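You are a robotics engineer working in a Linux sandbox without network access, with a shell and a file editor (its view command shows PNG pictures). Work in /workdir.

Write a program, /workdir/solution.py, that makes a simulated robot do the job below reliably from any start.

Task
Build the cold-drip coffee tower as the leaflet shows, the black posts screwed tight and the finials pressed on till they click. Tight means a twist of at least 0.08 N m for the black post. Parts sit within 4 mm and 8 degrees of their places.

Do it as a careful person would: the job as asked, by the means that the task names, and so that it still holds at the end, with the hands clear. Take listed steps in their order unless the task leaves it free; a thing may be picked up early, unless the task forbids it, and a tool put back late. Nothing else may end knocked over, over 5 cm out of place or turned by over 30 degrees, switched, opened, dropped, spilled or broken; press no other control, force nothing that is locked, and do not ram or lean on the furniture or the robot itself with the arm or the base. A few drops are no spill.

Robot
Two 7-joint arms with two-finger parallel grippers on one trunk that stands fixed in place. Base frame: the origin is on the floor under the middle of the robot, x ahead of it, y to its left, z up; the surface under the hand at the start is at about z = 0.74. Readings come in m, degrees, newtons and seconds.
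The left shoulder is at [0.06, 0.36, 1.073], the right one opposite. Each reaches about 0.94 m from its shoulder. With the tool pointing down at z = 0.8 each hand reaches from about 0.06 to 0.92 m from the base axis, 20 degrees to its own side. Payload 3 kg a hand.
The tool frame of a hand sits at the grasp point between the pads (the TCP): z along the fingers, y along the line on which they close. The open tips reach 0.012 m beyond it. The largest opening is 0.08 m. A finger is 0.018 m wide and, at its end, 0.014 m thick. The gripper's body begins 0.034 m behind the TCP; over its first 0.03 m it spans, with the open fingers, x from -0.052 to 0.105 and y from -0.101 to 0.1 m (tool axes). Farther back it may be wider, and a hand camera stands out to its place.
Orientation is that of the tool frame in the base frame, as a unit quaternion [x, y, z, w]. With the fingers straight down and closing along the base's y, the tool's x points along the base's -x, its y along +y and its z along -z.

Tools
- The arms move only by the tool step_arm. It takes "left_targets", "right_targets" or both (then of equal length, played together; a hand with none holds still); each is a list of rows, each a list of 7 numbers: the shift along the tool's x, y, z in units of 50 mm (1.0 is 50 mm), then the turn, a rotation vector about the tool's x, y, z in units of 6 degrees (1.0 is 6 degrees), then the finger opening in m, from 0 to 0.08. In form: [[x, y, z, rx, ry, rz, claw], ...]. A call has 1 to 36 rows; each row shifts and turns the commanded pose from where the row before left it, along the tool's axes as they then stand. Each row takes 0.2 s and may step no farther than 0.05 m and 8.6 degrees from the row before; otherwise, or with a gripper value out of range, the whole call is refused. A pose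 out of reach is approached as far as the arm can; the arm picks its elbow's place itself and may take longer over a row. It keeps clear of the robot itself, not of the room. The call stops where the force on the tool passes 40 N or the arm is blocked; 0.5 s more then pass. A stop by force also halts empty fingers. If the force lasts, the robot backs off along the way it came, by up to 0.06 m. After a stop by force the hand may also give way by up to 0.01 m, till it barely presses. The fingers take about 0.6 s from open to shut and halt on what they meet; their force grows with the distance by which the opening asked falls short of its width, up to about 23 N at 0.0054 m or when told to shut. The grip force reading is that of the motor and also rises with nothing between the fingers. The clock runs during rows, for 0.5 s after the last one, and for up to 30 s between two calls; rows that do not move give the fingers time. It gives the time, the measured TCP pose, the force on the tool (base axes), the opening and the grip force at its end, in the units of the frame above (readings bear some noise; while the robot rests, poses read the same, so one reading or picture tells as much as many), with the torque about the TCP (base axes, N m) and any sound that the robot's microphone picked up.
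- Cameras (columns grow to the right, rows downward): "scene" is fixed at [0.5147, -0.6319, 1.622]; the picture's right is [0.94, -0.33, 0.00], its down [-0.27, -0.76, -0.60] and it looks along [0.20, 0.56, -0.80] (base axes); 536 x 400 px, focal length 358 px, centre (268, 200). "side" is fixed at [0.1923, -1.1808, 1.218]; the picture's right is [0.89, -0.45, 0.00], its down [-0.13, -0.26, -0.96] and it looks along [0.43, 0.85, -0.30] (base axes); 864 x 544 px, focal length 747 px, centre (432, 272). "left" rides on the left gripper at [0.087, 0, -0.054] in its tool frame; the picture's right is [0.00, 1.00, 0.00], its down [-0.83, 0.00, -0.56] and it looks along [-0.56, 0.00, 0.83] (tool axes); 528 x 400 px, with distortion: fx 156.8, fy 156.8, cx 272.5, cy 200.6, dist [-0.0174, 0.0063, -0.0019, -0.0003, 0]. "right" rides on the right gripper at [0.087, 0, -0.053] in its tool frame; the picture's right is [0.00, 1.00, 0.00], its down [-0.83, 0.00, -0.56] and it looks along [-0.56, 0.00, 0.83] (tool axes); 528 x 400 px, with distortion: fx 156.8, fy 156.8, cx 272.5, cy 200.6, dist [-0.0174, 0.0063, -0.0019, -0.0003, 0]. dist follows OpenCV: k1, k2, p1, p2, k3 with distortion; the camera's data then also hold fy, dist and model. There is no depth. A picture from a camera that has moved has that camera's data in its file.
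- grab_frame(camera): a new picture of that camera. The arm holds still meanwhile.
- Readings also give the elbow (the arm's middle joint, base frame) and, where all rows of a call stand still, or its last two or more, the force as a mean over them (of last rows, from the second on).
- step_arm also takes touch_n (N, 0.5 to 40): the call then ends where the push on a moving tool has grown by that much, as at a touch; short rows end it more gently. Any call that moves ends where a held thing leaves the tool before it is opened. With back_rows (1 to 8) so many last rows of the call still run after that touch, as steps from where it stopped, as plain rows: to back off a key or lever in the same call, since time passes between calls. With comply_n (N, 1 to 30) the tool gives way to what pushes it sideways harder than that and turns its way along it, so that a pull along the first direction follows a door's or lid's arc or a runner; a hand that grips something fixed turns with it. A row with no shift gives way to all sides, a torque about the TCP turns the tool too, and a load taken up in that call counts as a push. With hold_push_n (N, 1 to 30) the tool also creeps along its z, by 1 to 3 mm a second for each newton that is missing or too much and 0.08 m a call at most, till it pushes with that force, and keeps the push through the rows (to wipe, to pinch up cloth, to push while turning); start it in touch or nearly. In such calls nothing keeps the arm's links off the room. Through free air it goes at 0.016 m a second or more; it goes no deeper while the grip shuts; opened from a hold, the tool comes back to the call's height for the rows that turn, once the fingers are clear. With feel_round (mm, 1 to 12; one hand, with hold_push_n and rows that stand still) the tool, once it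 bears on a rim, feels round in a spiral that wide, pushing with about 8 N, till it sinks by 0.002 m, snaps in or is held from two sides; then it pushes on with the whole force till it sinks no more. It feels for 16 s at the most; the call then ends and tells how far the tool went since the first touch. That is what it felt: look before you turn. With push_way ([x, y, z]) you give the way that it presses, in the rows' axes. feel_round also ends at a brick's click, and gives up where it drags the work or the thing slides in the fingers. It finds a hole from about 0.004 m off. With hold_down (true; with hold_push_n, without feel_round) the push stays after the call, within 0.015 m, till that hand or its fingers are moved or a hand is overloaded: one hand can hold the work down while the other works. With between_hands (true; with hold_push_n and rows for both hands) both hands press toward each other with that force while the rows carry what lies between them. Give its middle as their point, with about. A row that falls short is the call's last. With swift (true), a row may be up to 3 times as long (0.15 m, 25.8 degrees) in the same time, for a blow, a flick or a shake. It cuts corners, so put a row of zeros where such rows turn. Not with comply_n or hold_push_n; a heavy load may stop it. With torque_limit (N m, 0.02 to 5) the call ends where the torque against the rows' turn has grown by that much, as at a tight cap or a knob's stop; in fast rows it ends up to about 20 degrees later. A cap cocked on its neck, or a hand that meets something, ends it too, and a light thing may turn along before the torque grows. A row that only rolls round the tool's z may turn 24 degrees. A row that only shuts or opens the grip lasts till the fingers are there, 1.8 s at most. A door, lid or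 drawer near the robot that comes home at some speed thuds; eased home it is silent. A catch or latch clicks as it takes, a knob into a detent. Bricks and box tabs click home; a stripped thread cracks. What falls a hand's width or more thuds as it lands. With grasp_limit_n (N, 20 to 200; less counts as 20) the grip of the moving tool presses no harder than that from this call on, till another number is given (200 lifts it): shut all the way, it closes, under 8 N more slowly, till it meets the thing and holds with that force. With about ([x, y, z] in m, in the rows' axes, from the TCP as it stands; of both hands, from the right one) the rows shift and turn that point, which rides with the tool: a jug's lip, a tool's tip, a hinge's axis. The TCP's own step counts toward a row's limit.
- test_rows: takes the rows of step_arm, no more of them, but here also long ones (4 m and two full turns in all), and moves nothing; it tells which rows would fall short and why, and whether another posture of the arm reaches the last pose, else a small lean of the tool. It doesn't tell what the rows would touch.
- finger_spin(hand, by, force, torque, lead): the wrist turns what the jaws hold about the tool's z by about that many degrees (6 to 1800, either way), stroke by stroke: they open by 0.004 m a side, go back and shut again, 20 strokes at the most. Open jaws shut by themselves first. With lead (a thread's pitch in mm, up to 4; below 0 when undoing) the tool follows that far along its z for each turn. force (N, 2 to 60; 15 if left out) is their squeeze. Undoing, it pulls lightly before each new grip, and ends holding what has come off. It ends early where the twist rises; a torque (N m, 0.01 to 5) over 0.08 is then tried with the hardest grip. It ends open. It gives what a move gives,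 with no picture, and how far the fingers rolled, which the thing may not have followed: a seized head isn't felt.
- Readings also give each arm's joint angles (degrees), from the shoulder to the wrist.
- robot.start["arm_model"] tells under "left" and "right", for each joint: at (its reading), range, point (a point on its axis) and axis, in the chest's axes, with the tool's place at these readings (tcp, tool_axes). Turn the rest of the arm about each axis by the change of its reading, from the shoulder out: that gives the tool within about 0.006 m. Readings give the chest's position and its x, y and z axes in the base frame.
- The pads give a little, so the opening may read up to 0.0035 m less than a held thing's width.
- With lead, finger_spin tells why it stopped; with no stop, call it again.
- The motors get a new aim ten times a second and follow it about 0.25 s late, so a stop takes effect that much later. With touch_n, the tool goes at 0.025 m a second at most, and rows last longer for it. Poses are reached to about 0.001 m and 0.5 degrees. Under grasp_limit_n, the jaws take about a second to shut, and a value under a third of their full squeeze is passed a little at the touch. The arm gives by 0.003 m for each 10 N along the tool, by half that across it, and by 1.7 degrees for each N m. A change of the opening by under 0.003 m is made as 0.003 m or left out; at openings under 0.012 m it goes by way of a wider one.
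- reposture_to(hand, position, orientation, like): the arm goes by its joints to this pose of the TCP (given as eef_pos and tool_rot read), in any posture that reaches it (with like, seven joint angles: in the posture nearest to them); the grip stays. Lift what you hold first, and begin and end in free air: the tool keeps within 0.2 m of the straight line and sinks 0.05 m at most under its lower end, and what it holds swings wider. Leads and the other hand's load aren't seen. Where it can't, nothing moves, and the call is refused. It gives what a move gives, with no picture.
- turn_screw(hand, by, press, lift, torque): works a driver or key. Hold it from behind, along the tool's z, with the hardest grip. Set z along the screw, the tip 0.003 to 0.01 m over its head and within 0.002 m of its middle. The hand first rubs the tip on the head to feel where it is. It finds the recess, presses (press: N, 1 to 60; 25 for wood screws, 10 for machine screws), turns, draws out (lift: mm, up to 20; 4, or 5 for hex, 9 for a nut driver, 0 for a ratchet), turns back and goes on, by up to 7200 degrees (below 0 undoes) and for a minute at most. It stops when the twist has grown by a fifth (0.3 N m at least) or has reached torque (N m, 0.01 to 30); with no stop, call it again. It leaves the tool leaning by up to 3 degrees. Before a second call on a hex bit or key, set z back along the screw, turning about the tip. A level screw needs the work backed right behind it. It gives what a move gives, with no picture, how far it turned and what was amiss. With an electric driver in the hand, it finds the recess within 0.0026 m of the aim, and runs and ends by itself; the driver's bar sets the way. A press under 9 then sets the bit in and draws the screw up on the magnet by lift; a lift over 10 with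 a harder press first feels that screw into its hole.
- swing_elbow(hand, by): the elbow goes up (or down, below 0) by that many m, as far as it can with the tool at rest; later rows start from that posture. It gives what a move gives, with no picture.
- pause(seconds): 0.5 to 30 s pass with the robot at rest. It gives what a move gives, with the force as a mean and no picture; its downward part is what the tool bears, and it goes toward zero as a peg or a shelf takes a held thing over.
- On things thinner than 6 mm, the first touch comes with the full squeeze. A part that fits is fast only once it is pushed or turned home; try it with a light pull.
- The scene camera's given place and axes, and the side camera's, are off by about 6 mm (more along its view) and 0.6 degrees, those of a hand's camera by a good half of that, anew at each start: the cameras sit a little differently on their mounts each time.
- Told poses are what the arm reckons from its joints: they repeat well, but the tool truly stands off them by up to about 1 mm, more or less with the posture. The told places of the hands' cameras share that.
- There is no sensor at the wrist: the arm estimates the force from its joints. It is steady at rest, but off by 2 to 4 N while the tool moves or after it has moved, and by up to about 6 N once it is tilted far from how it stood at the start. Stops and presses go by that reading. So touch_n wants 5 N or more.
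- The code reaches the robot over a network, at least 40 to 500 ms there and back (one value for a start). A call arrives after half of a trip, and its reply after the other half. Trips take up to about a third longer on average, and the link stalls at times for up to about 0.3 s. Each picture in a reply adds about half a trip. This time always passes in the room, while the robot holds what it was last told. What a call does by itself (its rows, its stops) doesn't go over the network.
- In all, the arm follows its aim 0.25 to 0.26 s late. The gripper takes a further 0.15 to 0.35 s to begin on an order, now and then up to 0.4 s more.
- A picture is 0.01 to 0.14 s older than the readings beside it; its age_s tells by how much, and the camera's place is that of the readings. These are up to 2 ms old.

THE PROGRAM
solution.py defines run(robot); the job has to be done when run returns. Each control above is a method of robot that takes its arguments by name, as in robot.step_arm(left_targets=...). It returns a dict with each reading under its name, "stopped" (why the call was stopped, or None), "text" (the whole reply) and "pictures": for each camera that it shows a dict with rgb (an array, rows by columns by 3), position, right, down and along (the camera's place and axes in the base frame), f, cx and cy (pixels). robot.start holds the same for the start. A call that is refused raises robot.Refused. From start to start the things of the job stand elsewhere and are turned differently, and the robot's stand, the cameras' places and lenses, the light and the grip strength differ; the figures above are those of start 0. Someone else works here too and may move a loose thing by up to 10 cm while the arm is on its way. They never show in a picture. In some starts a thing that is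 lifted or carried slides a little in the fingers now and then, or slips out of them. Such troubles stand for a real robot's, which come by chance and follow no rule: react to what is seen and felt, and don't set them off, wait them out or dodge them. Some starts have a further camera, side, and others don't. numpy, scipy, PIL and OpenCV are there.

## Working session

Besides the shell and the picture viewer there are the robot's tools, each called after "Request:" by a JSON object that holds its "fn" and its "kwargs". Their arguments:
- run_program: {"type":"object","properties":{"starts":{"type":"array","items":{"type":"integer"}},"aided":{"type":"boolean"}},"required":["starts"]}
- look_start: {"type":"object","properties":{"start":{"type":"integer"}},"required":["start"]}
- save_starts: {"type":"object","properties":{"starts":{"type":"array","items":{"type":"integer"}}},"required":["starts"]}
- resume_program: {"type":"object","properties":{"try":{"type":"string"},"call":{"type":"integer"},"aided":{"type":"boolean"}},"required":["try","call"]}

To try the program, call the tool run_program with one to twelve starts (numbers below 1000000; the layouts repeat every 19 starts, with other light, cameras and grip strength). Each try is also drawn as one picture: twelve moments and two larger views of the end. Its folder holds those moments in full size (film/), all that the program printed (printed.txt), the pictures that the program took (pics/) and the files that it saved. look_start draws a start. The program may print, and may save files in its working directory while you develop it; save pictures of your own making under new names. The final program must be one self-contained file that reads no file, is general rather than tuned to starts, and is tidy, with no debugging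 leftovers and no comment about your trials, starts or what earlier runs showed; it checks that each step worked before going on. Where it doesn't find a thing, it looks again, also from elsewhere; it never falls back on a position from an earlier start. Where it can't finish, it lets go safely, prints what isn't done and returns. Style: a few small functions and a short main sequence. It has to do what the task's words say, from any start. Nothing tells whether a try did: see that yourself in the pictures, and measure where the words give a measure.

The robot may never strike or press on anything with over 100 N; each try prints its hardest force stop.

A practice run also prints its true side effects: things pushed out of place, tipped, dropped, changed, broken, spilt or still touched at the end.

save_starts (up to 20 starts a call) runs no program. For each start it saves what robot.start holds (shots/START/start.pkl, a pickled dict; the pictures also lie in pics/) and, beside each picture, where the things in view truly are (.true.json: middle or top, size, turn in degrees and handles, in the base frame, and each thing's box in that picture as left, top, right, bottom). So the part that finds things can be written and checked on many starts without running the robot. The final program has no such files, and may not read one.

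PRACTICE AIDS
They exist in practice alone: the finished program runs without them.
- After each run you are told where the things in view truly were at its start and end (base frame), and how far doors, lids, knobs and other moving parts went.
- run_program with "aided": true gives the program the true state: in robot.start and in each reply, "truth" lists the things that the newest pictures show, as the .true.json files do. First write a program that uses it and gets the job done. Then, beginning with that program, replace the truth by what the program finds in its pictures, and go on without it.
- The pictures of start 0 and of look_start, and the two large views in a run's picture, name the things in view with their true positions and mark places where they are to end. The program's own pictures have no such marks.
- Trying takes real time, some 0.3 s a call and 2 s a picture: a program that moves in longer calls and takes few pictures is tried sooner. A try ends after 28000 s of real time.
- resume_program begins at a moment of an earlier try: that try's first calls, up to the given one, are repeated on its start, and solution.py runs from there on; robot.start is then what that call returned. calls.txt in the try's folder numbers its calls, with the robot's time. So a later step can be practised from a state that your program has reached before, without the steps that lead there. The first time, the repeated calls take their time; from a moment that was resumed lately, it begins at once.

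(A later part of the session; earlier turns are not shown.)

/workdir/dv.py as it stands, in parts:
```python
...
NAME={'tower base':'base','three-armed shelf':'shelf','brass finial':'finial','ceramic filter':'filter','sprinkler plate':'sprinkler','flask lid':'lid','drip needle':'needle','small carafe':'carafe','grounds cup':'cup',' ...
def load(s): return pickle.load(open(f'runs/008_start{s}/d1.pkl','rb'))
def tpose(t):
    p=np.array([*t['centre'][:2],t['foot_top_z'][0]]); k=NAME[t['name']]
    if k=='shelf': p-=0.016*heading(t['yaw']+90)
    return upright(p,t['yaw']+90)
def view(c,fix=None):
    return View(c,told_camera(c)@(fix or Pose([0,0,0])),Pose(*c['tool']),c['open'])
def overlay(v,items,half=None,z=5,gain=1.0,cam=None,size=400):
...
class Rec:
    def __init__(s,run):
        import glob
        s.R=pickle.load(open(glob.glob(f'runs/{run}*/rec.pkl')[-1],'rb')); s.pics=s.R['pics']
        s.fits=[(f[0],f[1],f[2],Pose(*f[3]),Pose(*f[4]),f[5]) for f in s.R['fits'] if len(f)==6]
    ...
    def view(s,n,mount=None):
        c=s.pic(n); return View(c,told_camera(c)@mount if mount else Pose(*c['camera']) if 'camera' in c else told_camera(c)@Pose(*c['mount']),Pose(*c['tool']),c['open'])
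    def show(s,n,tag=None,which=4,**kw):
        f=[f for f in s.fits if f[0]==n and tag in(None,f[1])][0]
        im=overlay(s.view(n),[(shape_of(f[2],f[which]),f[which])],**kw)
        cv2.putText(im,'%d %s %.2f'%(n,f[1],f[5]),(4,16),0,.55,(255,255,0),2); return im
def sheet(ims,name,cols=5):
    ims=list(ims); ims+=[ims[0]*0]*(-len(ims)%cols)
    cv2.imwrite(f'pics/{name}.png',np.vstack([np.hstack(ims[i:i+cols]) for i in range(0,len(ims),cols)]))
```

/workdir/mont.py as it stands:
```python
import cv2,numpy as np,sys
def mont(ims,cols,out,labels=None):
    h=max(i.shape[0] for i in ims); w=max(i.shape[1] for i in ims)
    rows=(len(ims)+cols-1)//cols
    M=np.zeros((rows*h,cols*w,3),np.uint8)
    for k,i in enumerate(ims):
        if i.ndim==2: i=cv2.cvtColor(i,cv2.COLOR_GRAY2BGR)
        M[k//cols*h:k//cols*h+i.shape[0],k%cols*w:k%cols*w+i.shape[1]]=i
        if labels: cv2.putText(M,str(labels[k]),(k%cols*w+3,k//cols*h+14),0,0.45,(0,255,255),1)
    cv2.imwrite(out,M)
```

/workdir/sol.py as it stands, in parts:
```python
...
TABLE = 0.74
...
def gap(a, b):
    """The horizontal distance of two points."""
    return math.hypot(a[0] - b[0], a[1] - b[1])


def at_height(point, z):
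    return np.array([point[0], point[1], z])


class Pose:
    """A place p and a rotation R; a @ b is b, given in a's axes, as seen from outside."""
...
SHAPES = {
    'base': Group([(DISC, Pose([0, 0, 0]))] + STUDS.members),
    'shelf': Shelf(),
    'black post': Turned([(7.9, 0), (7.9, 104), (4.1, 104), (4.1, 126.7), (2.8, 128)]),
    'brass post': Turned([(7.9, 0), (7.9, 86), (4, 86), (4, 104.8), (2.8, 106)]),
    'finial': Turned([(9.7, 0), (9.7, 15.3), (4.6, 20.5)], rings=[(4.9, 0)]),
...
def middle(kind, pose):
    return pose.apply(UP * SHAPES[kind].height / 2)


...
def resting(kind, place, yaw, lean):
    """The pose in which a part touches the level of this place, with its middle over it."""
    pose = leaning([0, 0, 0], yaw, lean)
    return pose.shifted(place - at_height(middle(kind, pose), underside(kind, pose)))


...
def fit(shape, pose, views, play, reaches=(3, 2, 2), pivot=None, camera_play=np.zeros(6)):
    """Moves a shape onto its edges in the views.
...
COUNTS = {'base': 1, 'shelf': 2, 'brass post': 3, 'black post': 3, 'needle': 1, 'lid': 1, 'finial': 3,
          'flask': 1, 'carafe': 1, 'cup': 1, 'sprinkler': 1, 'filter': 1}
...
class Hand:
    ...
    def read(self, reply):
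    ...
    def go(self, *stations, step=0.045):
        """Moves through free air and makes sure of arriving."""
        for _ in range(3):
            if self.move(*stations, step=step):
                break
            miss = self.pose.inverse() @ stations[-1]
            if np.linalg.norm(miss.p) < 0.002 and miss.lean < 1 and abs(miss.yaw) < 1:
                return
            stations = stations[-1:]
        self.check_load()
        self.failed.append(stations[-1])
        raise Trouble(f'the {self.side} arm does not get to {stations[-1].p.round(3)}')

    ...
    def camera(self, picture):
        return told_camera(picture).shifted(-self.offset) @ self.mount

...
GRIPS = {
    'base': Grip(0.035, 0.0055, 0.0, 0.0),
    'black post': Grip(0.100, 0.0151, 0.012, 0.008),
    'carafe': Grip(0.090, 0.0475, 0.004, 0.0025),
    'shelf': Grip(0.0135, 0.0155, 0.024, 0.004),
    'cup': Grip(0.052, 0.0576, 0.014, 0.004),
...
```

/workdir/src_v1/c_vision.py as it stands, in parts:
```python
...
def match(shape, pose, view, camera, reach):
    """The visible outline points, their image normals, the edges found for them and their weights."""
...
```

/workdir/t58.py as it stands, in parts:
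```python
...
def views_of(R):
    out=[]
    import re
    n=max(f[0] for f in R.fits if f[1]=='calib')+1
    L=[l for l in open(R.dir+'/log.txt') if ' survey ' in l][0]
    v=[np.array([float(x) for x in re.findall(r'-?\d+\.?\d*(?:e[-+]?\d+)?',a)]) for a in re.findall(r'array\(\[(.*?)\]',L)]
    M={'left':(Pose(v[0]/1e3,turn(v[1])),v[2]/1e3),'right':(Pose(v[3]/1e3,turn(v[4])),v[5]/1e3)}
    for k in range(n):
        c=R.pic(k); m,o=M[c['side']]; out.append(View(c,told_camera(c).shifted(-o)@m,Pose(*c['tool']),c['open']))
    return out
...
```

```bash
cd /workdir && cat > t63.py <<'E'
from dv import *
import glob,re,sys
np.set_printoptions(precision=0,suppress=True,linewidth=200)
for d in sorted(glob.glob('runs/01[4689]_start*')+glob.glob('runs/02*_start*')):
    if len(sys.argv)>1 and not any(d[5:8]==a for a in sys.argv[1:]): continue
    try: A=pickle.load(open(d+'/rec.pkl','rb'))['arms']
    except Exception as e: continue
    L=open(d+'/log.txt').read().split('\n'); A={r[0]:r for r in A}
    last=None
    for i,l in enumerate(L):
        m=re.match(r'#(\d+) \d+s take (.*?) pic',l)
        if m: last=(int(m[1]),m[2])
        if 'slipped' in l or 'does not get to' in l:
            n,kind=last
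            # which side
            a0,a1=A[n+1],A[n+2]; side=3 if abs(a0[3][2]-a1[3][2])>abs(a0[4][2]-a1[4][2]) else 4
            p0=A[n+3][side][:3]; out=[]
            for k in range(n+4,n+12):
                if k not in A: continue
                x=A[k][side]; out.append('(%.0f,%.0f|%.1f,%.0f)'%(gap(x[:3],p0)*1e3,(x[2]-p0[2])*1e3,x[23]*1e3,x[24]))
                if x[23]>GRIPS[kind].width+0.004 : break
            nxt=[re.sub(r'.*sup (\S+).*?\] \[.*?\]',r'\1',z) for z in L[i+1:i+14] if ' found ' in z][:1]
            print(d[5:],kind,''.join(out),'->',nxt)
E
OMP_NUM_THREADS=1 python t63.py | cut -c1-260
```

```text
014_start60 finial (1,30|0.0,34)(1,30|0.0,34)(1,30|31.0,0) -> ['0.77 lean 90']
014_start63 black post (1,30|7.8,26)(1,30|7.8,26)(0,25|7.8,26)(0,25|26.8,0) -> ['0.84 ']
014_start73 black post (0,30|7.8,37)(0,29|7.8,37)(1,24|7.8,37)(1,24|26.8,0) -> ['0.76 ']
014_start73 brass post (0,30|15.3,37)(111,30|0.0,27)(111,30|0.0,27)(111,30|27.0,0) -> ['0.66 miderr [ 0.1 -0.6  0.6] lean 90 true 90']
014_start75 shelf (0,30|15.5,37)(74,57|0.0,28)(74,57|0.0,28)(74,57|27.9,0) -> ['0.61 miderr [  4.6 -16.1   3.4] lean 2 true 6']
016_start154 filter (0,30|12.0,26)(67,156|0.0,20)(67,156|0.0,20)(67,156|17.0,0) -> ['0.69 err [-0.6 -0.3 -0.7] tilt 0']
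016_start155 black post (0,30|7.5,40)(0,30|7.5,40)(0,28|7.5,40)(0,28|27.3,0) -> ['0.86 ']
016_start155 black post (0,31|15.0,40)(99,42|0.0,29)(99,42|0.0,30)(99,42|27.0,0) -> ['0.90 ']
016_start155 brass post (0,31|7.5,40)(0,30|7.5,40)(0,25|7.5,40)(1,25|27.3,0) -> ['0.75 err [-0.   0.3  0.4] tilt 0']
016_start155 brass post (0,30|15.3,41)(190,75|0.0,31)(190,75|0.0,32)(190,75|27.0,0) -> ['0.71 miderr [0.2 0.5 0.4] lean 81 true 81']
016_start155 finial (1,30|18.6,40)(407,252|18.6,40)(415,250|18.6,41)(414,249|18.6,40)(414,248|18.6,40)(414,248|18.6,40)(412,263|18.6,40) -> ['0.87 err [-0.  -0.1 -0.2] tilt 0']
016_start155 finial (0,31|18.6,40)(397,252|18.6,40)(386,246|18.6,40)(387,241|18.6,40)(387,253|18.6,40)(388,253|18.6,40)(388,253|18.6,40) -> ['0.86 err [-0.4  0.1  0.1] tilt 0']
016_start156 finial (0,31|19.2,24)(469,251|19.2,24)(468,251|19.2,24)(461,247|19.2,24)(462,239|19.2,24)(468,254|19.2,24) -> ['0.92 ']
016_start157 finial (1,30|18.6,35)(289,252|18.6,35)(278,245|18.6,35)(279,231|18.6,35)(279,231|30.6,0) -> []
016_start160 filter (0,30|12.0,29)(111,30|0.0,21)(111,31|0.0,20)(111,31|17.0,0) -> ['0.66 err [ 0.2  1.  -0.1] tilt 0']
016_start160 finial (0,30|0.0,23)(0,30|0.0,23)(0,30|31.0,0) -> ['0.52 lean 91']
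016_start160 finial (1,30|18.8,28)(27,105|0.0,21)(27,105|0.0,21)(27,105|0.0,21)(27,105|0.0,21)(27,105|31.0,0) -> ['0.60 ']
016_start162 finial (0,30|19.0,25)(409,252|19.0,25)(408,249|18.8,25)(407,248|18.8,25)(407,249|18.8,25)(407,249|18.8,25)(405,255|18.8,25) -> ['0.91 ']
016_start162 finial (0,30|18.8,25)(403,253|18.8,25)(408,248|18.8,25)(407,248|18.8,25)(407,247|18.8,25)(407,247|18.8,25)(405,255|18.8,25) -> ['0.90 ']
016_start162 finial (0,30|18.8,25)(137,33|0.0,19)(137,33|0.0,19)(137,33|30.9,0) -> ['0.83 lean 91']
016_start162 finial (0,30|0.0,18)(0,30|0.0,18)(0,30|0.0,17)(0,30|0.0,17)(0,30|30.9,0) -> ['0.72 lean 90']
018_start167 black post (1,29|7.3,44)(1,29|7.3,44)(1,29|7.3,44)(1,29|27.3,0) -> ['0.82 err [-0.2  0.1 -0.3] tilt 0']
018_start169 shelf (0,29|0.0,20)(0,29|0.0,21)(0,29|28.2,0) -> ['0.74 err [ 0.5 -0.   0.2] tilt 0 yaw 0.2']
018_start170 shelf (0,30|0.0,22)(0,30|0.0,22)(0,30|28.0,0) -> ['0.83 err [-0.1  0.2  0.2] tilt 0 yaw 0.4']
018_start170 sprinkler (1,30|55.9,28)(74,60|46.0,0)(74,60|0.0,22)(74,60|68.3,0) -> ['0.66 err [ 0.5  0.6 -0.4] tilt 0']
018_start170 brass post (0,30|15.2,28)(75,47|0.0,22)(75,47|0.0,21)(75,47|27.0,0) -> ['0.74 miderr [-0.5  0.4  0.8] lean 90 true 90']
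018_start170 brass post (0,29|15.1,28)(1,115|0.0,20)(1,115|0.0,20)(1,115|27.0,0) -> ['0.37 lean 90']
018_start172 carafe (0,30|36.1,0)(0,30|0.0,32)(0,30|59.8,0) -> ['0.74 err [ 0.4  0.3 -1.3] tilt 0']
018_start172 cup (1,30|32.9,0)(1,30|0.0,34)(1,30|69.2,0) -> ['0.85 err [-0.4  0.9 -1.6] tilt 0']
018_start172 cup (1,30|57.0,45)(100,65|46.9,0)(100,65|0.0,33)(100,65|69.7,0) -> ['0.66 miderr [-0.1 -0.4 -0.5] lean 88 true 90']
018_start172 needle (0,30|0.0,33)(0,30|0.0,33)(0,30|29.0,0) -> ['0.62 err [ 0.2 -1.2 -0.6] tilt 2']
018_start172 needle (0,27|0.0,32)(0,27|0.0,32)(0,27|29.0,0) -> ['0.62 err [ 1.  -0.9 -0.4] tilt 2']
018_start173 brass post (1,30|7.5,34)(1,29|7.5,34)(0,29|7.5,34)(0,29|27.5,0) -> ['0.67 err [ 0.   0.2 -0.2] tilt 0']
019_start177 black post (0,30|16.0,0)(419,31|7.6,26)(419,31|7.6,26)(418,61|7.6,26)(317,54|7.6,26)(317,-16|7.6,26)(317,-16|26.6,0) -> ['0.39 lean 92']
019_start178 black post (0,30|7.8,26)(0,30|7.8,26)(1,21|7.8,26)(0,21|26.9,0) -> ['0.79 err [-0.1 -0.3 -0.4] tilt 0']
019_start178 black post (0,30|15.3,26)(112,29|0.0,21)(112,29|0.0,21)(112,29|27.0,0) -> ['0.87 lean 90']
019_start178 black post (0,30|15.0,26)(51,140|0.0,20)(51,140|0.0,20)(51,140|27.0,0) -> ['0.81 lean 90']
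019_start178 brass post (0,30|7.8,26)(0,30|7.8,26)(1,18|7.8,26)(0,18|26.9,0) -> ['0.84 err [-0.5  0.2  0. ] tilt 0']
019_start180 cup (0,31|57.8,38)(172,31|0.0,29)(172,31|0.0,29)(172,31|69.4,0) -> ['0.91 err [-0.1  0.3 -1.2] tilt 0']
019_start180 lid (0,30|43.5,0)(0,30|0.0,27)(0,30|65.9,0) -> ['0.85 err [-0.1  0.2 -0.5] tilt 0']
019_start180 needle (0,30|0.0,27)(0,29|0.0,27)(0,29|28.9,0) -> ['0.59 err [-2.1 -1.4  2.7] tilt 3']
019_start181 brass post (0,30|7.8,28)(0,30|7.8,28)(1,22|7.8,28)(1,22|26.8,0) -> ['0.70 err [ 0.3  0.1 -0.2] tilt 0']
019_start183 brass post (0,30|15.4,33)(276,131|0.0,23)(276,131|0.0,23)(276,131|26.9,0) -> ['0.77 err [ 0.2  0.8 -0.9] tilt 0']
019_start186 cup (1,30|57.8,31)(137,77|0.0,24)(137,77|0.0,24)(137,77|69.9,0) -> ['0.32 lean 180']
```

```bash
cd /workdir && grep -v '^   #' runs/019_start178/log.txt | tail -n +22 | sed -n 1,95p | cut -c1-200; cat t40.py; cat dv.py
```

```text
      sprinkler [ 875.3 -330.   740. ] 0 err [-1.7  2.   0. ] tilt 0
      filter [475.8 -35.9 740. ] 0 err [ 0.8 -0.9  0. ] tilt 0
===== #42 80s slide base cost 0.02 left take [655.4   3.5 775. ] yaw -30 pitch 0 put [635.4  23.5 775. ] yaw -30 pitch 0
#44 106s take base pic 20 sup 0.74 moved [2.3 0.  0. ] [0.  0.  0.5] err [ 1.4 -0.5  0. ] tilt 0 yaw 0.2
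#48 112s slid base f [ 3.6 -3.6 -0.3] open 5.8 height 0.0
#57 132s found base pic 22 sup 0.80 moved [ 1.9  2.4 -0. ] [0.  0.  3.4] err [-2.   0.2 -0. ] tilt 0 yaw -0.4
===== #57 132s plan black post cost 0.30 left take [643.3 363.1 852. ] yaw -10 pitch 0 put [735.8 -25.7 860. ] yaw -25 pitch 0
#61 146s take black post pic 23 sup 0.79 moved [-0.  -0.1  0. ] [0. 0. 0.] err [ 0.2 -0.   0. ] tilt 0
#67 161s held black post pic 24 sup 0.95 moved [-0.   0.1 -0.6] [ 0.1  0.  -0. ] err [ 0.3 -0.4 -0.7] tilt 0
#67 161s tower base pic 24 sup 0.77 moved [2.2 0.1 0. ] [ 0.   0.  -0.1] err [ 0.2  0.3 -0. ] tilt 0 yaw -0.5
#69 164s down black post f [ 0.9 -0.1  0.3] open 15.3 height 3.6
#75 266s tower base pic 25 sup 0.77 moved [ 1.  -0.2  0. ] [ 0.   0.  -0.4] err [ 0.2  0.1 -0. ] tilt 0 yaw 0.0
#75 266s check black post pic 25 sup 0.77 moved [ 0.2 -0.   0.1] [ 0.  0. -0.] err [ 1.2 -0.4  0.1] tilt 0
===== #75 266s plan black post cost 0.25 left take [698.1 388.  852. ] yaw -10 pitch 0 put [639.4  22.2 860. ] yaw -26 pitch 0
#78 277s take black post pic 26 sup 0.74 moved [-0.1 -0.4  0. ] [0. 0. 0.] err [-0.1  0.6  0. ] tilt 0
Trying again: the black post has slipped in the fingers.
#93 305s guess black post pic 29 sup 0.83 moved [0. 0. 0.] [0. 0. 0.] err [-0.1 -0.2 -0.5] tilt 0
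#97 323s found black post pic 31 sup 0.79 moved [ 0.1 -0.1  0.2] [ 0.1  0.  -0. ] err [-0.1 -0.3 -0.4] tilt 0
===== #97 323s plan black post cost 0.25 left take [696.9 387.7 852. ] yaw -10 pitch 0 put [639.4  22.2 860. ] yaw -26 pitch 0
#100 332s take black post pic 32 sup 0.77 moved [-0.3  0.4  0. ] [0. 0. 0.] err [-0.4  0.1  0. ] tilt 0
#106 346s held black post pic 33 sup 0.80 moved [ 0.3  0.3 -0.1] [ 0.2 -0.1 -0. ] err [ 1.  -0.9 -0.6] tilt 1
#106 346s tower base pic 33 sup 0.76 moved [0.2 0.4 0. ] [0.  0.  0.4] err [ 0.4  0.5 -0. ] tilt 0 yaw 0.5
#108 349s down black post f [ 2.8  1.1 -0.9] open 15.3 height 4.0
#114 452s tower base pic 34 sup 0.86 moved [-0.8  0.6  0. ] [0.  0.  0.6] err [ 0.6  0.1 -0. ] tilt 0 yaw 0.1
#114 452s check black post pic 34 sup 0.89 moved [-0.2 -0.1 -0.3] [ 0.  0. -0.] err [ 0.6  0.3 -0.3] tilt 0
===== #114 452s plan black post cost 0.22 left take [752.4 412.9 852. ] yaw 90 pitch 0 put [647.7 -88.  860. ] yaw -115 pitch 0
#117 464s take black post pic 35 sup 0.77 moved [-0.5 -0.8  0. ] [0. 0. 0.] 
Trying again: the black post has slipped in the fingers.
#131 487s guess black post pic 38 sup 0.93 moved [0. 0. 0.] [0. 0. 0.] lean 90
#135 507s found black post pic 40 sup 0.87 moved [ 0.4  0.3 -0.5] [-0.  0. -0.] lean 90
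===== #135 507s plan black post cost inf None
===== #135 507s aside black post cost 1.04 left take [691.1 478.  754.5] yaw -14 pitch 7 put [538.1 272.1 754.5] yaw -90 pitch 7
#139 522s take black post pic 41 sup 0.78 moved [-0.1  0.1  0. ] [0.1 0.  0. ] lean 90
Trying again: the black post has slipped in the fingers.
#154 549s guess black post pic 44 sup 0.89 moved [0. 0. 0.] [0. 0. 0.] lean 90
#158 568s found black post pic 46 sup 0.81 moved [ 0.2 -1.1 -0.3] [ 0.4  0.5 -0. ] lean 90
===== #158 568s plan black post cost inf None
===== #158 568s aside brass post cost 0.26 left take [718.3 339.5 832. ] yaw -20 pitch 0 put [538.3 279.5 820. ] yaw -10 pitch 0
#162 580s take brass post pic 47 sup 0.92 moved [0.6 0.9 0. ] [0. 0. 0.] err [0.8 0.4 0. ] tilt 0
#168 592s held brass post pic 48 sup 0.93 moved [-0.5  0.1 -0.3] [-0.1  0.3 -0. ] err [ 0.4  0.7 -0.4] tilt 0
#170 596s down brass post f [-0.1  1.2  0.1] open 15.5 height -0.3
===== #172 598s plan black post cost inf None
===== #172 598s aside black post cost 5.02 left take [685.5 444.9 754.5] yaw 1 pitch 7 put [501.5 351.6 754.5] yaw -90 pitch 7
#174 603s take black post pic 49 sup 0.79 moved [-0.2  0.4  0. ] [-0.1 -0.  -0. ] lean 90
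#180 616s held black post pic 50 sup 0.84 moved [ 0.5 -0.2 -2.1] [ 0.  -0.6 -0. ] lean 90
#182 620s down black post f [ 0.5 -0.1  1.2] open 15.0 height 0.5
===== #184 622s plan black post cost inf None
===== #184 622s aside black post cost 1.68 left take [502.  351.7 756.6] yaw 90 pitch 42 put [458.  278.6 830. ] yaw 60 pitch 48
#186 633s take black post pic 51 sup 0.60 moved [-0.9 -1.2  0. ] [ 0.5  0.  -0. ] lean 90
#192 647s held black post pic 52 sup 0.87 moved [-3.9 -6.8 -0.1] [-0.4  2.9 -0. ] 
#194 648s held black post pic 53 sup 0.89 moved [ 0.1 -0.5  0.7] [-0.2  0.3 -0. ] 
#196 651s down black post f [0.8 2.1 2. ] open 15.0 height 9.2
Trying again: the black post has to be looked at anew.
#208 674s guess black post pic 56 sup 0.80 moved [0. 0. 0.] [0. 0. 0.] lean 90
#216 707s found black post pic 58 sup 0.63 moved [-1.   0.4 -4.4] [ 0.6 -2.1 -0.1] lean 88
===== #216 707s plan black post cost inf None
===== #216 707s aside black post cost 2.30 left take [432.7 352.  752.6] yaw 91 pitch 42 put [452.5 302.5 800.2] yaw -89 pitch 46
#218 718s take black post pic 59 sup 0.72 moved [ 1.  -0.1  0. ] [-0.8 -0.   0. ] lean 88
Trying again: the black post has not come between the fingers.
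#230 737s guess black post pic 62 sup 0.86 moved [0. 0. 0.] [0. 0. 0.] lean 90
#239 772s found black post pic 64 sup 0.59 moved [-1.5  0.4 -7.8] [ 1.2 -3.5 -0.1] lean 87
===== #239 772s plan black post cost inf None
===== #239 772s aside black post cost 1.57 left take [432.3 382.1 749.6] yaw 91 pitch 35 put [450.9 293.1 830.2] yaw 61 pitch 52
#241 782s take black post pic 65 sup 0.64 moved [1.5 0.1 0. ] [-1.1 -0.   0.1] lean 87
Trying again: the black post has not come between the fingers.
#253 800s guess black post pic 68 sup 0.88 moved [0. 0. 0.] [0. 0. 0.] lean 90
#260 833s found black post pic 70 sup 0.62 moved [-1.2 -0.3 -5.1] [ 0.9 -2.8 -0.1] lean 87
===== #260 833s plan black post cost inf None
===== #260 833s aside black post cost 5.23 left take [432.7 351.9 751.4] yaw 91 pitch 42 put [452.5 301.6 800.3] yaw -89 pitch 45
#262 843s take black post pic 71 sup 0.71 moved [ 1.2 -0.   0. ] [-1.2 -0.   0.1] lean 87
Trying again: the black post has not come between the fingers.
#274 862s guess black post pic 74 sup 0.85 moved [0. 0. 0.] [0. 0. 0.] lean 90
#281 896s found black post pic 76 sup 0.59 moved [-1.5  0.3 -7.5] [ 1.1 -3.3 -0.1] lean 87
===== #281 896s plan black post cost inf None
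===== #281 896s aside black post cost 4.57 left take [432.3 381.9 750.2] yaw 91 pitch 35 put [450.9 292.8 830.2] yaw 61 pitch 52
#283 906s take black post pic 77 sup 0.69 moved [1.2 0.3 0. ] [-0.9 -0.   0. ] lean 87
Trying again: the black post has not come between the fingers.
#295 925s guess black post pic 80 sup 0.86 moved [0. 0. 0.] [0. 0. 0.] lean 90
#303 961s found black post pic 82 sup 0.62 moved [-1.3  0.2 -7.4] [ 1.1 -3.3 -0.1] lean 87
===== #303 961s plan black post cost inf None
===== #303 961s aside black post cost 7.57 left take [432.3 381.9 750.1] yaw 91 pitch 35 put [450.8 292.8 830.2] yaw 61 pitch 52
#305 972s take black post pic 83 sup 0.66 moved [1.1 0.5 0. ] [-0.9 -0.   0. ] lean 87
Trying again: the black post has not come between the fingers.
#318 992s guess black post pic 86 sup 0.87 moved [0. 0. 0.] [0. 0. 0.] lean 90
#325 1028s found black post pic 88 sup 0.60 moved [-1.7  0.2 -7.1] [ 1.1 -3.1 -0.1] lean 87
===== #325 1028s plan black post cost inf None
===== #325 1028s aside black post cost 8.19 left take [432.5 352.  749.9] yaw 91 pitch 42 put [452.4 301.2 800.3] yaw -89 pitch 45
#327 1038s take black post pic 89 sup 0.69 moved [ 1.9 -0.3  0. ] [-1.6 -0.   0.1] lean 87
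Trying again: the black post has not come between the fingers.
#339 1057s guess black post pic 92 sup 0.86 moved [0. 0. 0.] [0. 0. 0.] lean 90
#346 1092s found black post pic 94 sup 0.63 moved [ 0.3  0.6 -1.5] [-0.  -0.3 -0. ] lean 90
===== #346 1092s plan black post cost inf None
===== #346 1092s aside black post cost 2.65 left take [432.4 382.5 755.3] yaw 92 pitch 14 put [493.3 322.5 755.3] yaw 90 pitch 14
#348 1101s take black post pic 95 sup 0.74 moved [-0.7  0.1  0. ] [ 0.1 -0.  -0. ] lean 90
#354 1112s held black post pic 96 sup 0.83 moved [-0.2 -0.5 -0.7] [-0.  -0.6  0. ] lean 90
# rerun any_pose at the true place on recorded close looks
from dv import *
import sys,glob,os
for run in sys.argv[1:]:
    R=Rec(run)
    for f in R.fits:
        if f[1] not in('found','guess') or f[2]=='base': continue
        n=f[0]; T=[t for t in R.pics[n]['truth'] if NAME.get(t['name'])==f[2]]
        if not T: continue
        t=min(T,key=lambda t:gap(t['centre'],middle(f[2],f[4])))
        if gap(t['centre'],middle(f[2],f[4]))>0.06: continue
        vs=[R.view(k) for k in range(n-(1 if f[1]=='found' else 2),n+1)]
        t0=time.time(); r=any_pose(f[2],np.array(t['centre'])+[.004,-.003,0],vs,0.012,f[3] if f[1]=='found' else None)
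        print(run[-3:],n,f[1],f[2],'was %.2f lean %.0f'%(f[5],f[4].lean),'| now %.2f lean %.0f true %s'%(r.support,r.pose.lean,t['tilt']),(middle(f[2],r.pose)-t['centre'])*1e3,'%.1fs'%(time.time()-t0))
from sol import *
from mont import mont
import pickle,time
np.set_printoptions(precision=2,suppress=True,linewidth=170)
STARTS=(19,20,21,22,23,24,25,29,30,32)
NAME={'tower base':'base','three-armed shelf':'shelf','brass finial':'finial','ceramic filter':'filter','sprinkler plate':'sprinkler','flask lid':'lid','drip needle':'needle','small carafe':'carafe','grounds cup':'cup','water flask':'flask','black post':'black post','brass post':'brass post'}
def load(s): return pickle.load(open(f'runs/008_start{s}/d1.pkl','rb'))
def tpose(t):
    p=np.array([*t['centre'][:2],t['foot_top_z'][0]]); k=NAME[t['name']]
    if k=='shelf': p-=0.016*heading(t['yaw']+90)
    return upright(p,t['yaw']+90)
def view(c,fix=None):
    return View(c,told_camera(c)@(fix or Pose([0,0,0])),Pose(*c['tool']),c['open'])
def overlay(v,items,half=None,z=5,gain=1.0,cam=None,size=400):
    cam=cam or v.camera
    uvs=[]
    for shape,pose in items:
        o=shape.outline(pose.inverse().apply(cam.p)); uvs.append(v.project(pose.apply(o.points),cam))
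    uv=np.vstack(uvs); c=(uv.min(0)+uv.max(0))/2; half=half or np.ptp(uv,axis=0).max()/2+8
    z=size/2/half
    M=np.array([[z,0,size/2-z*c[0]],[0,z,size/2-z*c[1]]])
    im=cv2.warpAffine(np.clip(np.clip(v.rgb[...,::-1],0,9)**0.8*200*gain,0,255).astype(np.uint8),M,(size,size),flags=cv2.INTER_CUBIC)
    for (u,w),s in zip(uv,v.sees(uv)): cv2.circle(im,(int(round((u*z+M[0,2])*8)),int(round((w*z+M[1,2])*8))),8,(0,255,0) if s else (0,0,255),-1,cv2.LINE_AA,3)
    return im
CAMPLAY=np.array([3*MM,3*MM,4*MM,.5,.5,.5])
def calib(p,T,side):
    vs=[view(c) for k,c in p.items() if k[:2]=='c'+side]
    t=[t for t in T if t['name']=='tower base'][0] if side=='R' else sorted([t for t in T if t['name']=='three-armed shelf'],key=lambda t:t['centre'][0])[0]
    f=fit(SHAPES[NAME[t['name']]],tpose(t),vs,[5*MM,5*MM,.3*MM,0,0,3],(8,6,4,3,2,2,2),CAMPLAY)
    return f,tpose(t),vs,SHAPES[NAME[t['name']]]
class Rec:
    def __init__(s,run):
        import glob
        s.R=pickle.load(open(glob.glob(f'runs/{run}*/rec.pkl')[-1],'rb')); s.pics=s.R['pics']
        s.fits=[(f[0],f[1],f[2],Pose(*f[3]),Pose(*f[4]),f[5]) for f in s.R['fits'] if len(f)==6]
    def pic(s,n): return dict(s.pics[n],rgb=cv2.imdecode(s.pics[n]['rgb'],1))
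    def view(s,n,mount=None):
        c=s.pic(n); return View(c,told_camera(c)@mount if mount else Pose(*c['camera']) if 'camera' in c else told_camera(c)@Pose(*c['mount']),Pose(*c['tool']),c['open'])
    def show(s,n,tag=None,which=4,**kw):
        f=[f for f in s.fits if f[0]==n and tag in(None,f[1])][0]
        im=overlay(s.view(n),[(shape_of(f[2],f[which]),f[which])],**kw)
        cv2.putText(im,'%d %s %.2f'%(n,f[1],f[5]),(4,16),0,.55,(255,255,0),2); return im
def sheet(ims,name,cols=5):
    ims=list(ims); ims+=[ims[0]*0]*(-len(ims)%cols)
    cv2.imwrite(f'pics/{name}.png',np.vstack([np.hstack(ims[i:i+cols]) for i in range(0,len(ims),cols)]))
```

```bash
cd /workdir && cat > t64.py <<'E'
from dv import *
R=Rec('019_start178')
ims=[]
for n in (51,52,53): ims.append(R.show(n,size=380))
g=[f for f in R.fits if f[0]==62][0][4]; f=[f for f in R.fits if f[0]==64][0][4]
print('guess',g.p*1e3,g.yaw,g.lean,'found',f.p*1e3,f.lean, R.R['states']['survey']['edges'])
for n in (62,63,64):
    v=R.view(n); print(n,v.camera.p*1e3,v.tool.p*1e3,v.tool.yaw)
    ims.append(overlay(v,[(SHAPES['black post'],g)],size=380))
    ims.append(overlay(v,[(SHAPES['black post'],f)],size=380))
sheet(ims,'a',3)
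for r in R.R['arms']:
    if 186<=r[0]<=198:
        x=r[3]; P=Pose(x[:3],Rotation.from_quat(x[3:7]).as_matrix()); print(r[0],x[:3]*1e3,P.yaw,180-P.lean,x[17:20],x[23]*1e3)
for f in R.fits:
    if f[0] in(51,52,53): print(f[0],f[4].p*1e3,f[4].lean)
E
OMP_NUM_THREADS=1 python t64.py
```

```text
guess [434.83 291.88 748.73] 91.81446782602313 90.23726682186776 found [433.31 292.28 740.97] 86.75296871032567 (np.float32(0.394), np.float32(-0.666), np.float32(0.556))
62 [ 502.84  349.93 1012.49] [435.  292.8 959.8] -140.1218384880441
63 [464.91 439.02 885.19] [433.5 355.7 832.5] -111.09395693335672
64 [357.18 311.83 880.3 ] [434.1 355.9 827. ] 29.54547616918137
187 [502.3 350.2 774.9] 89.18568461864618 42.09748484228419 [ 1.1 -0.2 -1.3] 33.0
188 [501.8 350.2 756.6] 89.69754884319786 42.09811301262789 [ 0.  -1.2 -0.8] 33.0
189 [501.7 350.2 756.6] 89.69754884319786 42.09811301262789 [-0.2 -1.3 -0.7] 15.0
190 [501.7 350.1 786.3] 89.69754884319786 42.09811301262789 [ 0.5 -1.2 -3.4] 15.0
191 [464.6 289.2 870.2] 60.21802176861297 47.600879503367224 [0.8 1.  1.2] 15.0
193 [460.3 280.9 870.1] 60.33844654217529 50.65426186202407 [1.4 2.1 1.2] 15.0
195 [459.7 280.4 843.5] 60.34584620463778 51.09493723448563 [1.4 1.  2.1] 15.0
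196 [459.9 280.7 838.1] 60.48728171735965 51.112907107055236 [0.8 2.1 2. ] 15.0
197 [459.8 280.6 838.2] 60.40571023194477 50.87842704816771 [0.9 1.  2.5] 26.9
198 [459.7 280.7 912.4] 60.353651382528625 50.83588644452942 [2.  1.7 0.7] 26.9
51 [501.32 260.5  748.05] 89.79432910398171
52 [464.66 289.49 780.38] 3.0252377971593676
53 [461.92 285.37 781.13] 0.4227345385814726
```

View /workdir/pics/a.png

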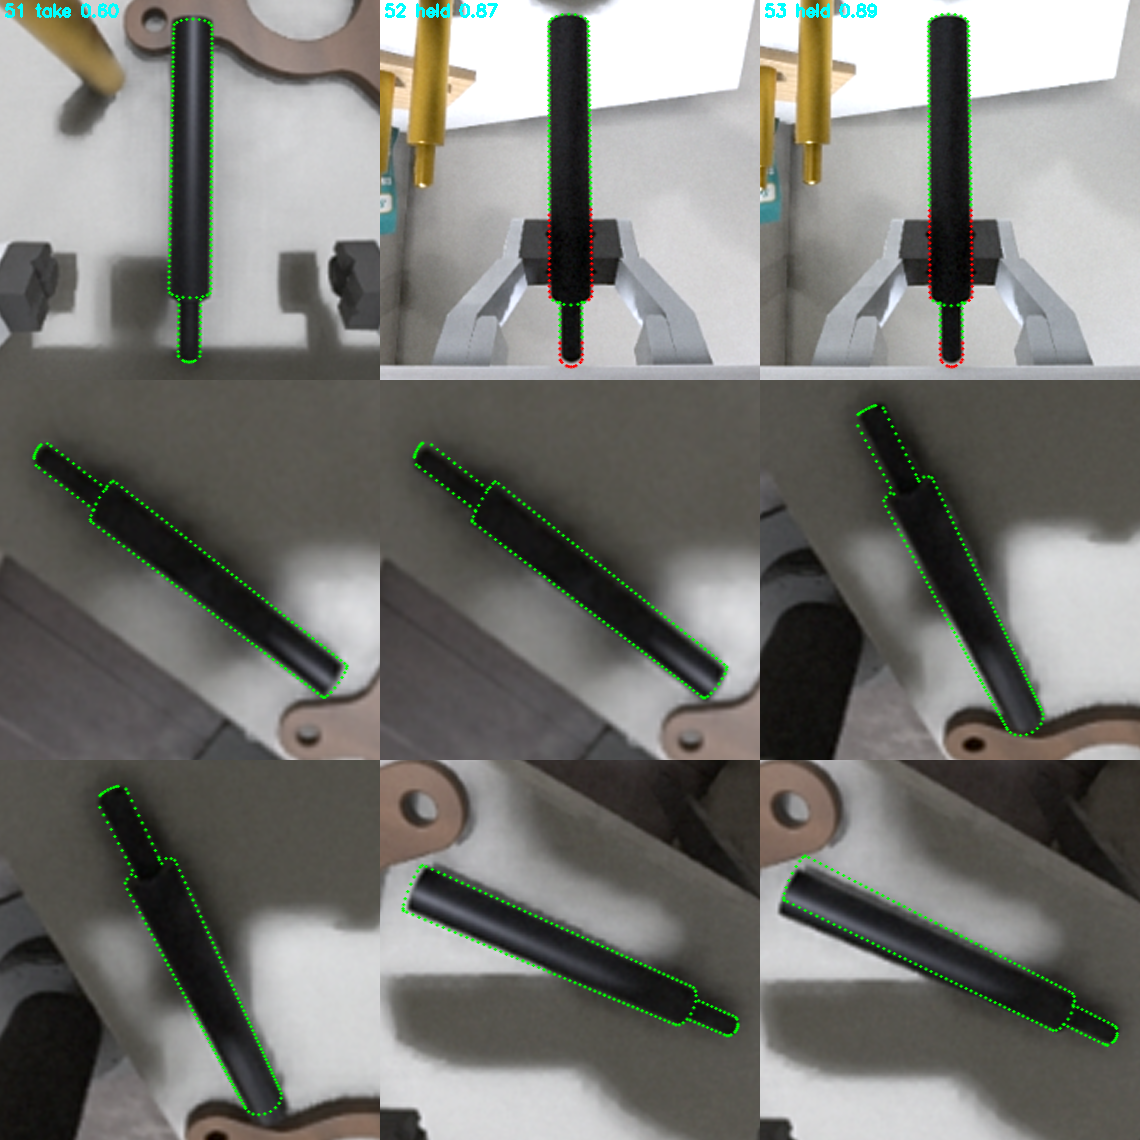

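```bash
cd /workdir && grep -v '^   #' runs/019_start178/log.txt | head -24 | cut -c1-250; cat > t64.py <<'E'
from dv import *
R=Rec('019_start178')
for n in (20,35,41,47,49,51,53,56,64,96):
    print(n,[(np.round(tpose(t).p*1e3),t['yaw'],t['tilt']) for t in R.pics[n]['truth'] if t['name']=='three-armed shelf'])
g=[f for f in R.fits if f[0]==62][0][4]
for ns in ([60],[61],[62],[63],[64],[63,64],[60,61,62,63,64]):
    vs=[R.view(n) for n in ns]
    r=fit(SHAPES['black post'],resting('black post',at_height(middle('black post',g),TABLE),g.yaw,90),vs,[.003,.003,0,0,0,3],(5,3,2,2))
    print(ns,r.support,middle('black post',r.pose)*1e3,r.pose.yaw)
E
OMP_NUM_THREADS=1 python t64.py
```

```text
#23 42s calib base pic 10 sup 0.85 moved [-2.9  2.1 -0. ] [0.  0.  0.2] err [-0.9 -0.5 -0. ] tilt 0 yaw -0.3
#42 80s calib shelf pic 19 sup 0.85 moved [-1.   1.2  0. ] [0. 0. 0.] err [-0.1 -0.2  0. ] tilt 0 yaw -0.0
#42 80s leaflet  0.7004085974605805 [834.4 -50.  740. ] 11.880276249894479
#42 80s survey  [ 394. -666.  556.] [(array([-0.3, -1.5, -1.5]), array([-0.4,  0.1,  0.1]), array([ 0.5, -0.6,  0. ])), (array([ 2.7, -2.4, -5.1]), array([-0.2,  0.1, -0. ]), array([0.7, 1.4, 0. ]))]
      base [688.1 -51.6 740. ] 1 err [-0.9 -0.6  0. ] tilt 0 yaw -0.3
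      shelf [645.6 198.6 740. ] 115 err [-0.5  1.   0. ] tilt 0 yaw 0.6
      shelf [490.3 153.5 740. ] 12 err [-0.1 -0.2  0. ] tilt 0 yaw -0.0
      brass post [773.8 365.3 752. ] 0 err [-0.2  1.3  0. ] tilt 0
      brass post [718.3 339.5 752. ] 0 err [-0.7 -0.5  0. ] tilt 0
      brass post [664.  314.2 752. ] 0 err [-0.  -0.8  0. ] tilt 0
      black post [698.1 388.  752. ] 0 err [0.1 1.  0. ] tilt 0
      black post [643.3 363.1 752. ] 0 err [0.3 0.1 0. ] tilt 0
      black post [752.4 412.9 752. ] 0 
      needle [ 658.1 -313.2  752. ] 0 err [-0.9 -0.2  0. ] tilt 1
      lid [ 506.4 -175.3  740. ] 0 err [-0.6 -0.3  0. ] tilt 0
      finial [ 628.8 -565.3  740. ] 0 
      finial [ 599.3 -309.4  740. ] 0 err [-0.7  0.6  0. ] tilt 0
      finial [ 554.  -107.1  740. ] 0 
      flask [ 745.2 -500.6  740. ] 0 err [-0.8  1.4  0. ] tilt 0
      carafe [ 674.7 -210.   740. ] 0 err [-0.3  1.   0. ] tilt 0
      cup [ 513.9 -482.4  740. ] 0 err [-0.1  1.6  0. ] tilt 0
      sprinkler [ 875.3 -330.   740. ] 0 err [-1.7  2.   0. ] tilt 0
      filter [475.8 -35.9 740. ] 0 err [ 0.8 -0.9  0. ] tilt 0
===== #42 80s slide base cost 0.02 left take [655.4   3.5 775. ] yaw -30 pitch 0 put [635.4  23.5 775. ] yaw -30 pitch 0
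20 [(array([456., 242., 740.]), -75.0, 0), (array([646., 198., 740.]), -96.0, 0)]
35 [(array([456., 242., 740.]), -75.0, 0), (array([646., 198., 740.]), -96.0, 0)]
41 [(array([456., 242., 740.]), -75.0, 0), (array([646., 198., 740.]), -96.0, 0)]
47 [(array([456., 242., 740.]), -75.0, 0), (array([646., 198., 740.]), -96.0, 0)]
49 [(array([456., 242., 740.]), -75.0, 0), (array([646., 198., 740.]), -96.0, 0)]
51 [(array([456., 241., 740.]), -75.0, 0), (array([646., 198., 740.]), -96.0, 0)]
53 [(array([456., 241., 740.]), -75.0, 0), (array([646., 198., 740.]), -96.0, 0)]
56 [(array([456., 241., 740.]), -75.0, 0), (array([646., 198., 740.]), -96.0, 0)]
64 [(array([456., 241., 740.]), -75.0, 0), (array([646., 198., 740.]), -96.0, 0)]
96 [(array([456., 241., 740.]), -75.0, 0), (array([646., 198., 740.]), -96.0, 0)]
[60] 0.9140784911785039 [432.92 356.15 747.9 ] 91.85595352922115
[61] 0.9034170637054424 [433.05 355.67 747.9 ] 91.82801235668387
[62] 0.8143562507940515 [432.58 355.87 747.9 ] 91.86277721567694
[63] 0.7188279984474422 [433.65 356.22 747.9 ] 91.69952165822286
[64] 0.7383129398944631 [432.84 356.67 747.9 ] 91.8188528974278
[63, 64] 0.6677553074296053 [433.16 356.45 747.9 ] 91.7160797490402
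[60, 61, 62, 63, 64] 0.7627744721799474 [432.9  356.12 747.9 ] 91.83802018879283
```

```bash
cd /workdir && cat > t65.py <<'E'
from dv import *
import glob,re,sys
np.set_printoptions(precision=0,suppress=True,linewidth=200)
for d in sorted(glob.glob('runs/01[4689]_start*')+glob.glob('runs/02*_start*')):
    if len(sys.argv)>1 and not any(d[5:8]==a for a in sys.argv[1:]): continue
    try: R=pickle.load(open(d+'/rec.pkl','rb'))
    except Exception as e: continue
    P=R['pics']; tags={}
    for f in R['fits']: tags.setdefault(f[0],(f[1],f[2],f[-1]))
    last={}; handled=set()
    for n,p in enumerate(P):
        for t in p['truth']:
            k=NAME.get(t['name'])
            if not k or 'post' in k: continue
            prev=last.setdefault(k,[])
            c=np.array(t['centre'])
            if len(prev)<COUNTS[k] and all(np.linalg.norm(c-q)>.015 for q in prev) and n<12: prev.append(c); continue
            if prev and min(np.linalg.norm(c-q) for q in prev)>.015:
                q=min(prev,key=lambda q:np.linalg.norm(c-q))
                if k not in handled and abs(c[2]-q[2])<.002 and gap(c,q)<.115: print(d[5:],'pic',n,'call',p['call'],k,q[:2]*1e3,'->',c[:2]*1e3,'tool',p['tool'][0]*1e3,p['side'],tags.get(n))
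                prev.append(c)
        if n in tags and tags[n][0]=='take' and tags[n][2]>.35: handled.add(tags[n][1])
E
OMP_NUM_THREADS=1 python t65.py | cut -c1-200; grep -h -A6 'aside' runs/01[5-9]*/log.txt | grep ' down ' | awk '{print $4,$NF}' | sort | tr '\n' ';'
```

```text
014_start60 pic 32 call 111 shelf [523.  68.] -> [532. 135.] tool [525.  40. 784.] left ('take', 'shelf', 0.15200863635291367)
014_start64 pic 20 call 44 shelf [662. 197.] -> [685. 132.] tool [657.   3. 807.] left ('take', 'base', 0.7529825559334636)
016_start152 pic 20 call 45 shelf [799. 153.] -> [720. 165.] tool [709.  12. 808.] left ('take', 'base', 0.8133062864618025)
016_start155 pic 44 call 148 shelf [523.  68.] -> [462. 122.] tool [526.  39. 785.] left ('take', 'shelf', 0.08248996426537375)
016_start161 pic 35 call 127 cup [ 618. -485.] -> [ 638. -577.] tool [ 618. -484.  835.] right ('take', 'cup', 0.034457234554674206)
016_start163 pic 20 call 46 filter [ 618. -275.] -> [ 653. -343.] tool [ 590. -160.  836.] right ('take', 'cup', 0.6850116474676651)
018_start165 pic 68 call 315 lid [ 715. -360.] -> [ 719. -299.] tool [ 716. -360.  791.] right ('take', 'lid', 0.14994385443250785)
018_start166 pic 20 call 45 shelf [639. 116.] -> [589. 142.] tool [ 593. -104.  807.] left ('take', 'base', 0.7713173525756907)
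018_start168 pic 32 call 113 shelf [539. 266.] -> [552. 317.] tool [541. 238. 786.] left ('take', 'shelf', 0.12816362108364052)
018_start168 pic 33 call 115 shelf [552. 317.] -> [560. 352.] tool [523. 264. 959.] left None
018_start172 pic 70 call 265 filter [ 553. -285.] -> [ 635. -327.] tool [ 552. -283.  824.] right ('take', 'filter', 0.12968426666428448)
018_start175 pic 21 call 56 shelf [739. 161.] -> [764. 215.] tool [689.  -4. 921.] right None
019_start178 pic 20 call 44 shelf [506. 157.] -> [471. 246.] tool [656.   3. 807.] left ('take', 'base', 0.7391279286142628)
black -0.4;black -0.8;black -1.0;black 0.5;black 1.2;black 9.2;brass -0.0;brass -0.3;brass 0.2;brass 0.5;brass 1.4;brass 2.2;carafe -0.3;carafe -0.8;carafe -0.8;carafe -0.8;carafe -1.0;carafe -1.0;carafe -1.0;carafe -1.2;carafe -1.6;carafe -1.9;carafe -5.0;cup -0.2;cup 0.1;cup 0.1;cup 0.2;filter -0.2;filter -0.4;filter -0.5;filter -1.4;filter 0.8;finial -0.0;finial -0.1;finial -0.1;finial -0.2;finial -0.2;finial -0.2;finial -0.4;finial -0.6;finial -0.7;finial -0.7;finial -1.2;finial -1.3;finial -1.6;finial -1.8;finial -2.3;finial 0.0;finial 0.1;finial 0.4;finial 0.5;finial 0.5;finial 0.6;finial 0.7;finial 1.1;finial 1.3;finial 2.5;flask -0.2;flask -0.5;flask -0.8;flask -0.9;flask -1.2;needle -2.7;needle -2.8;shelf -0.1;shelf 0.1;shelf 0.1;shelf 0.3;sprinkler -0.3;sprinkler -0.4;sprinkler -0.6;sprinkler -1.0;sprinkler -1.1;
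```

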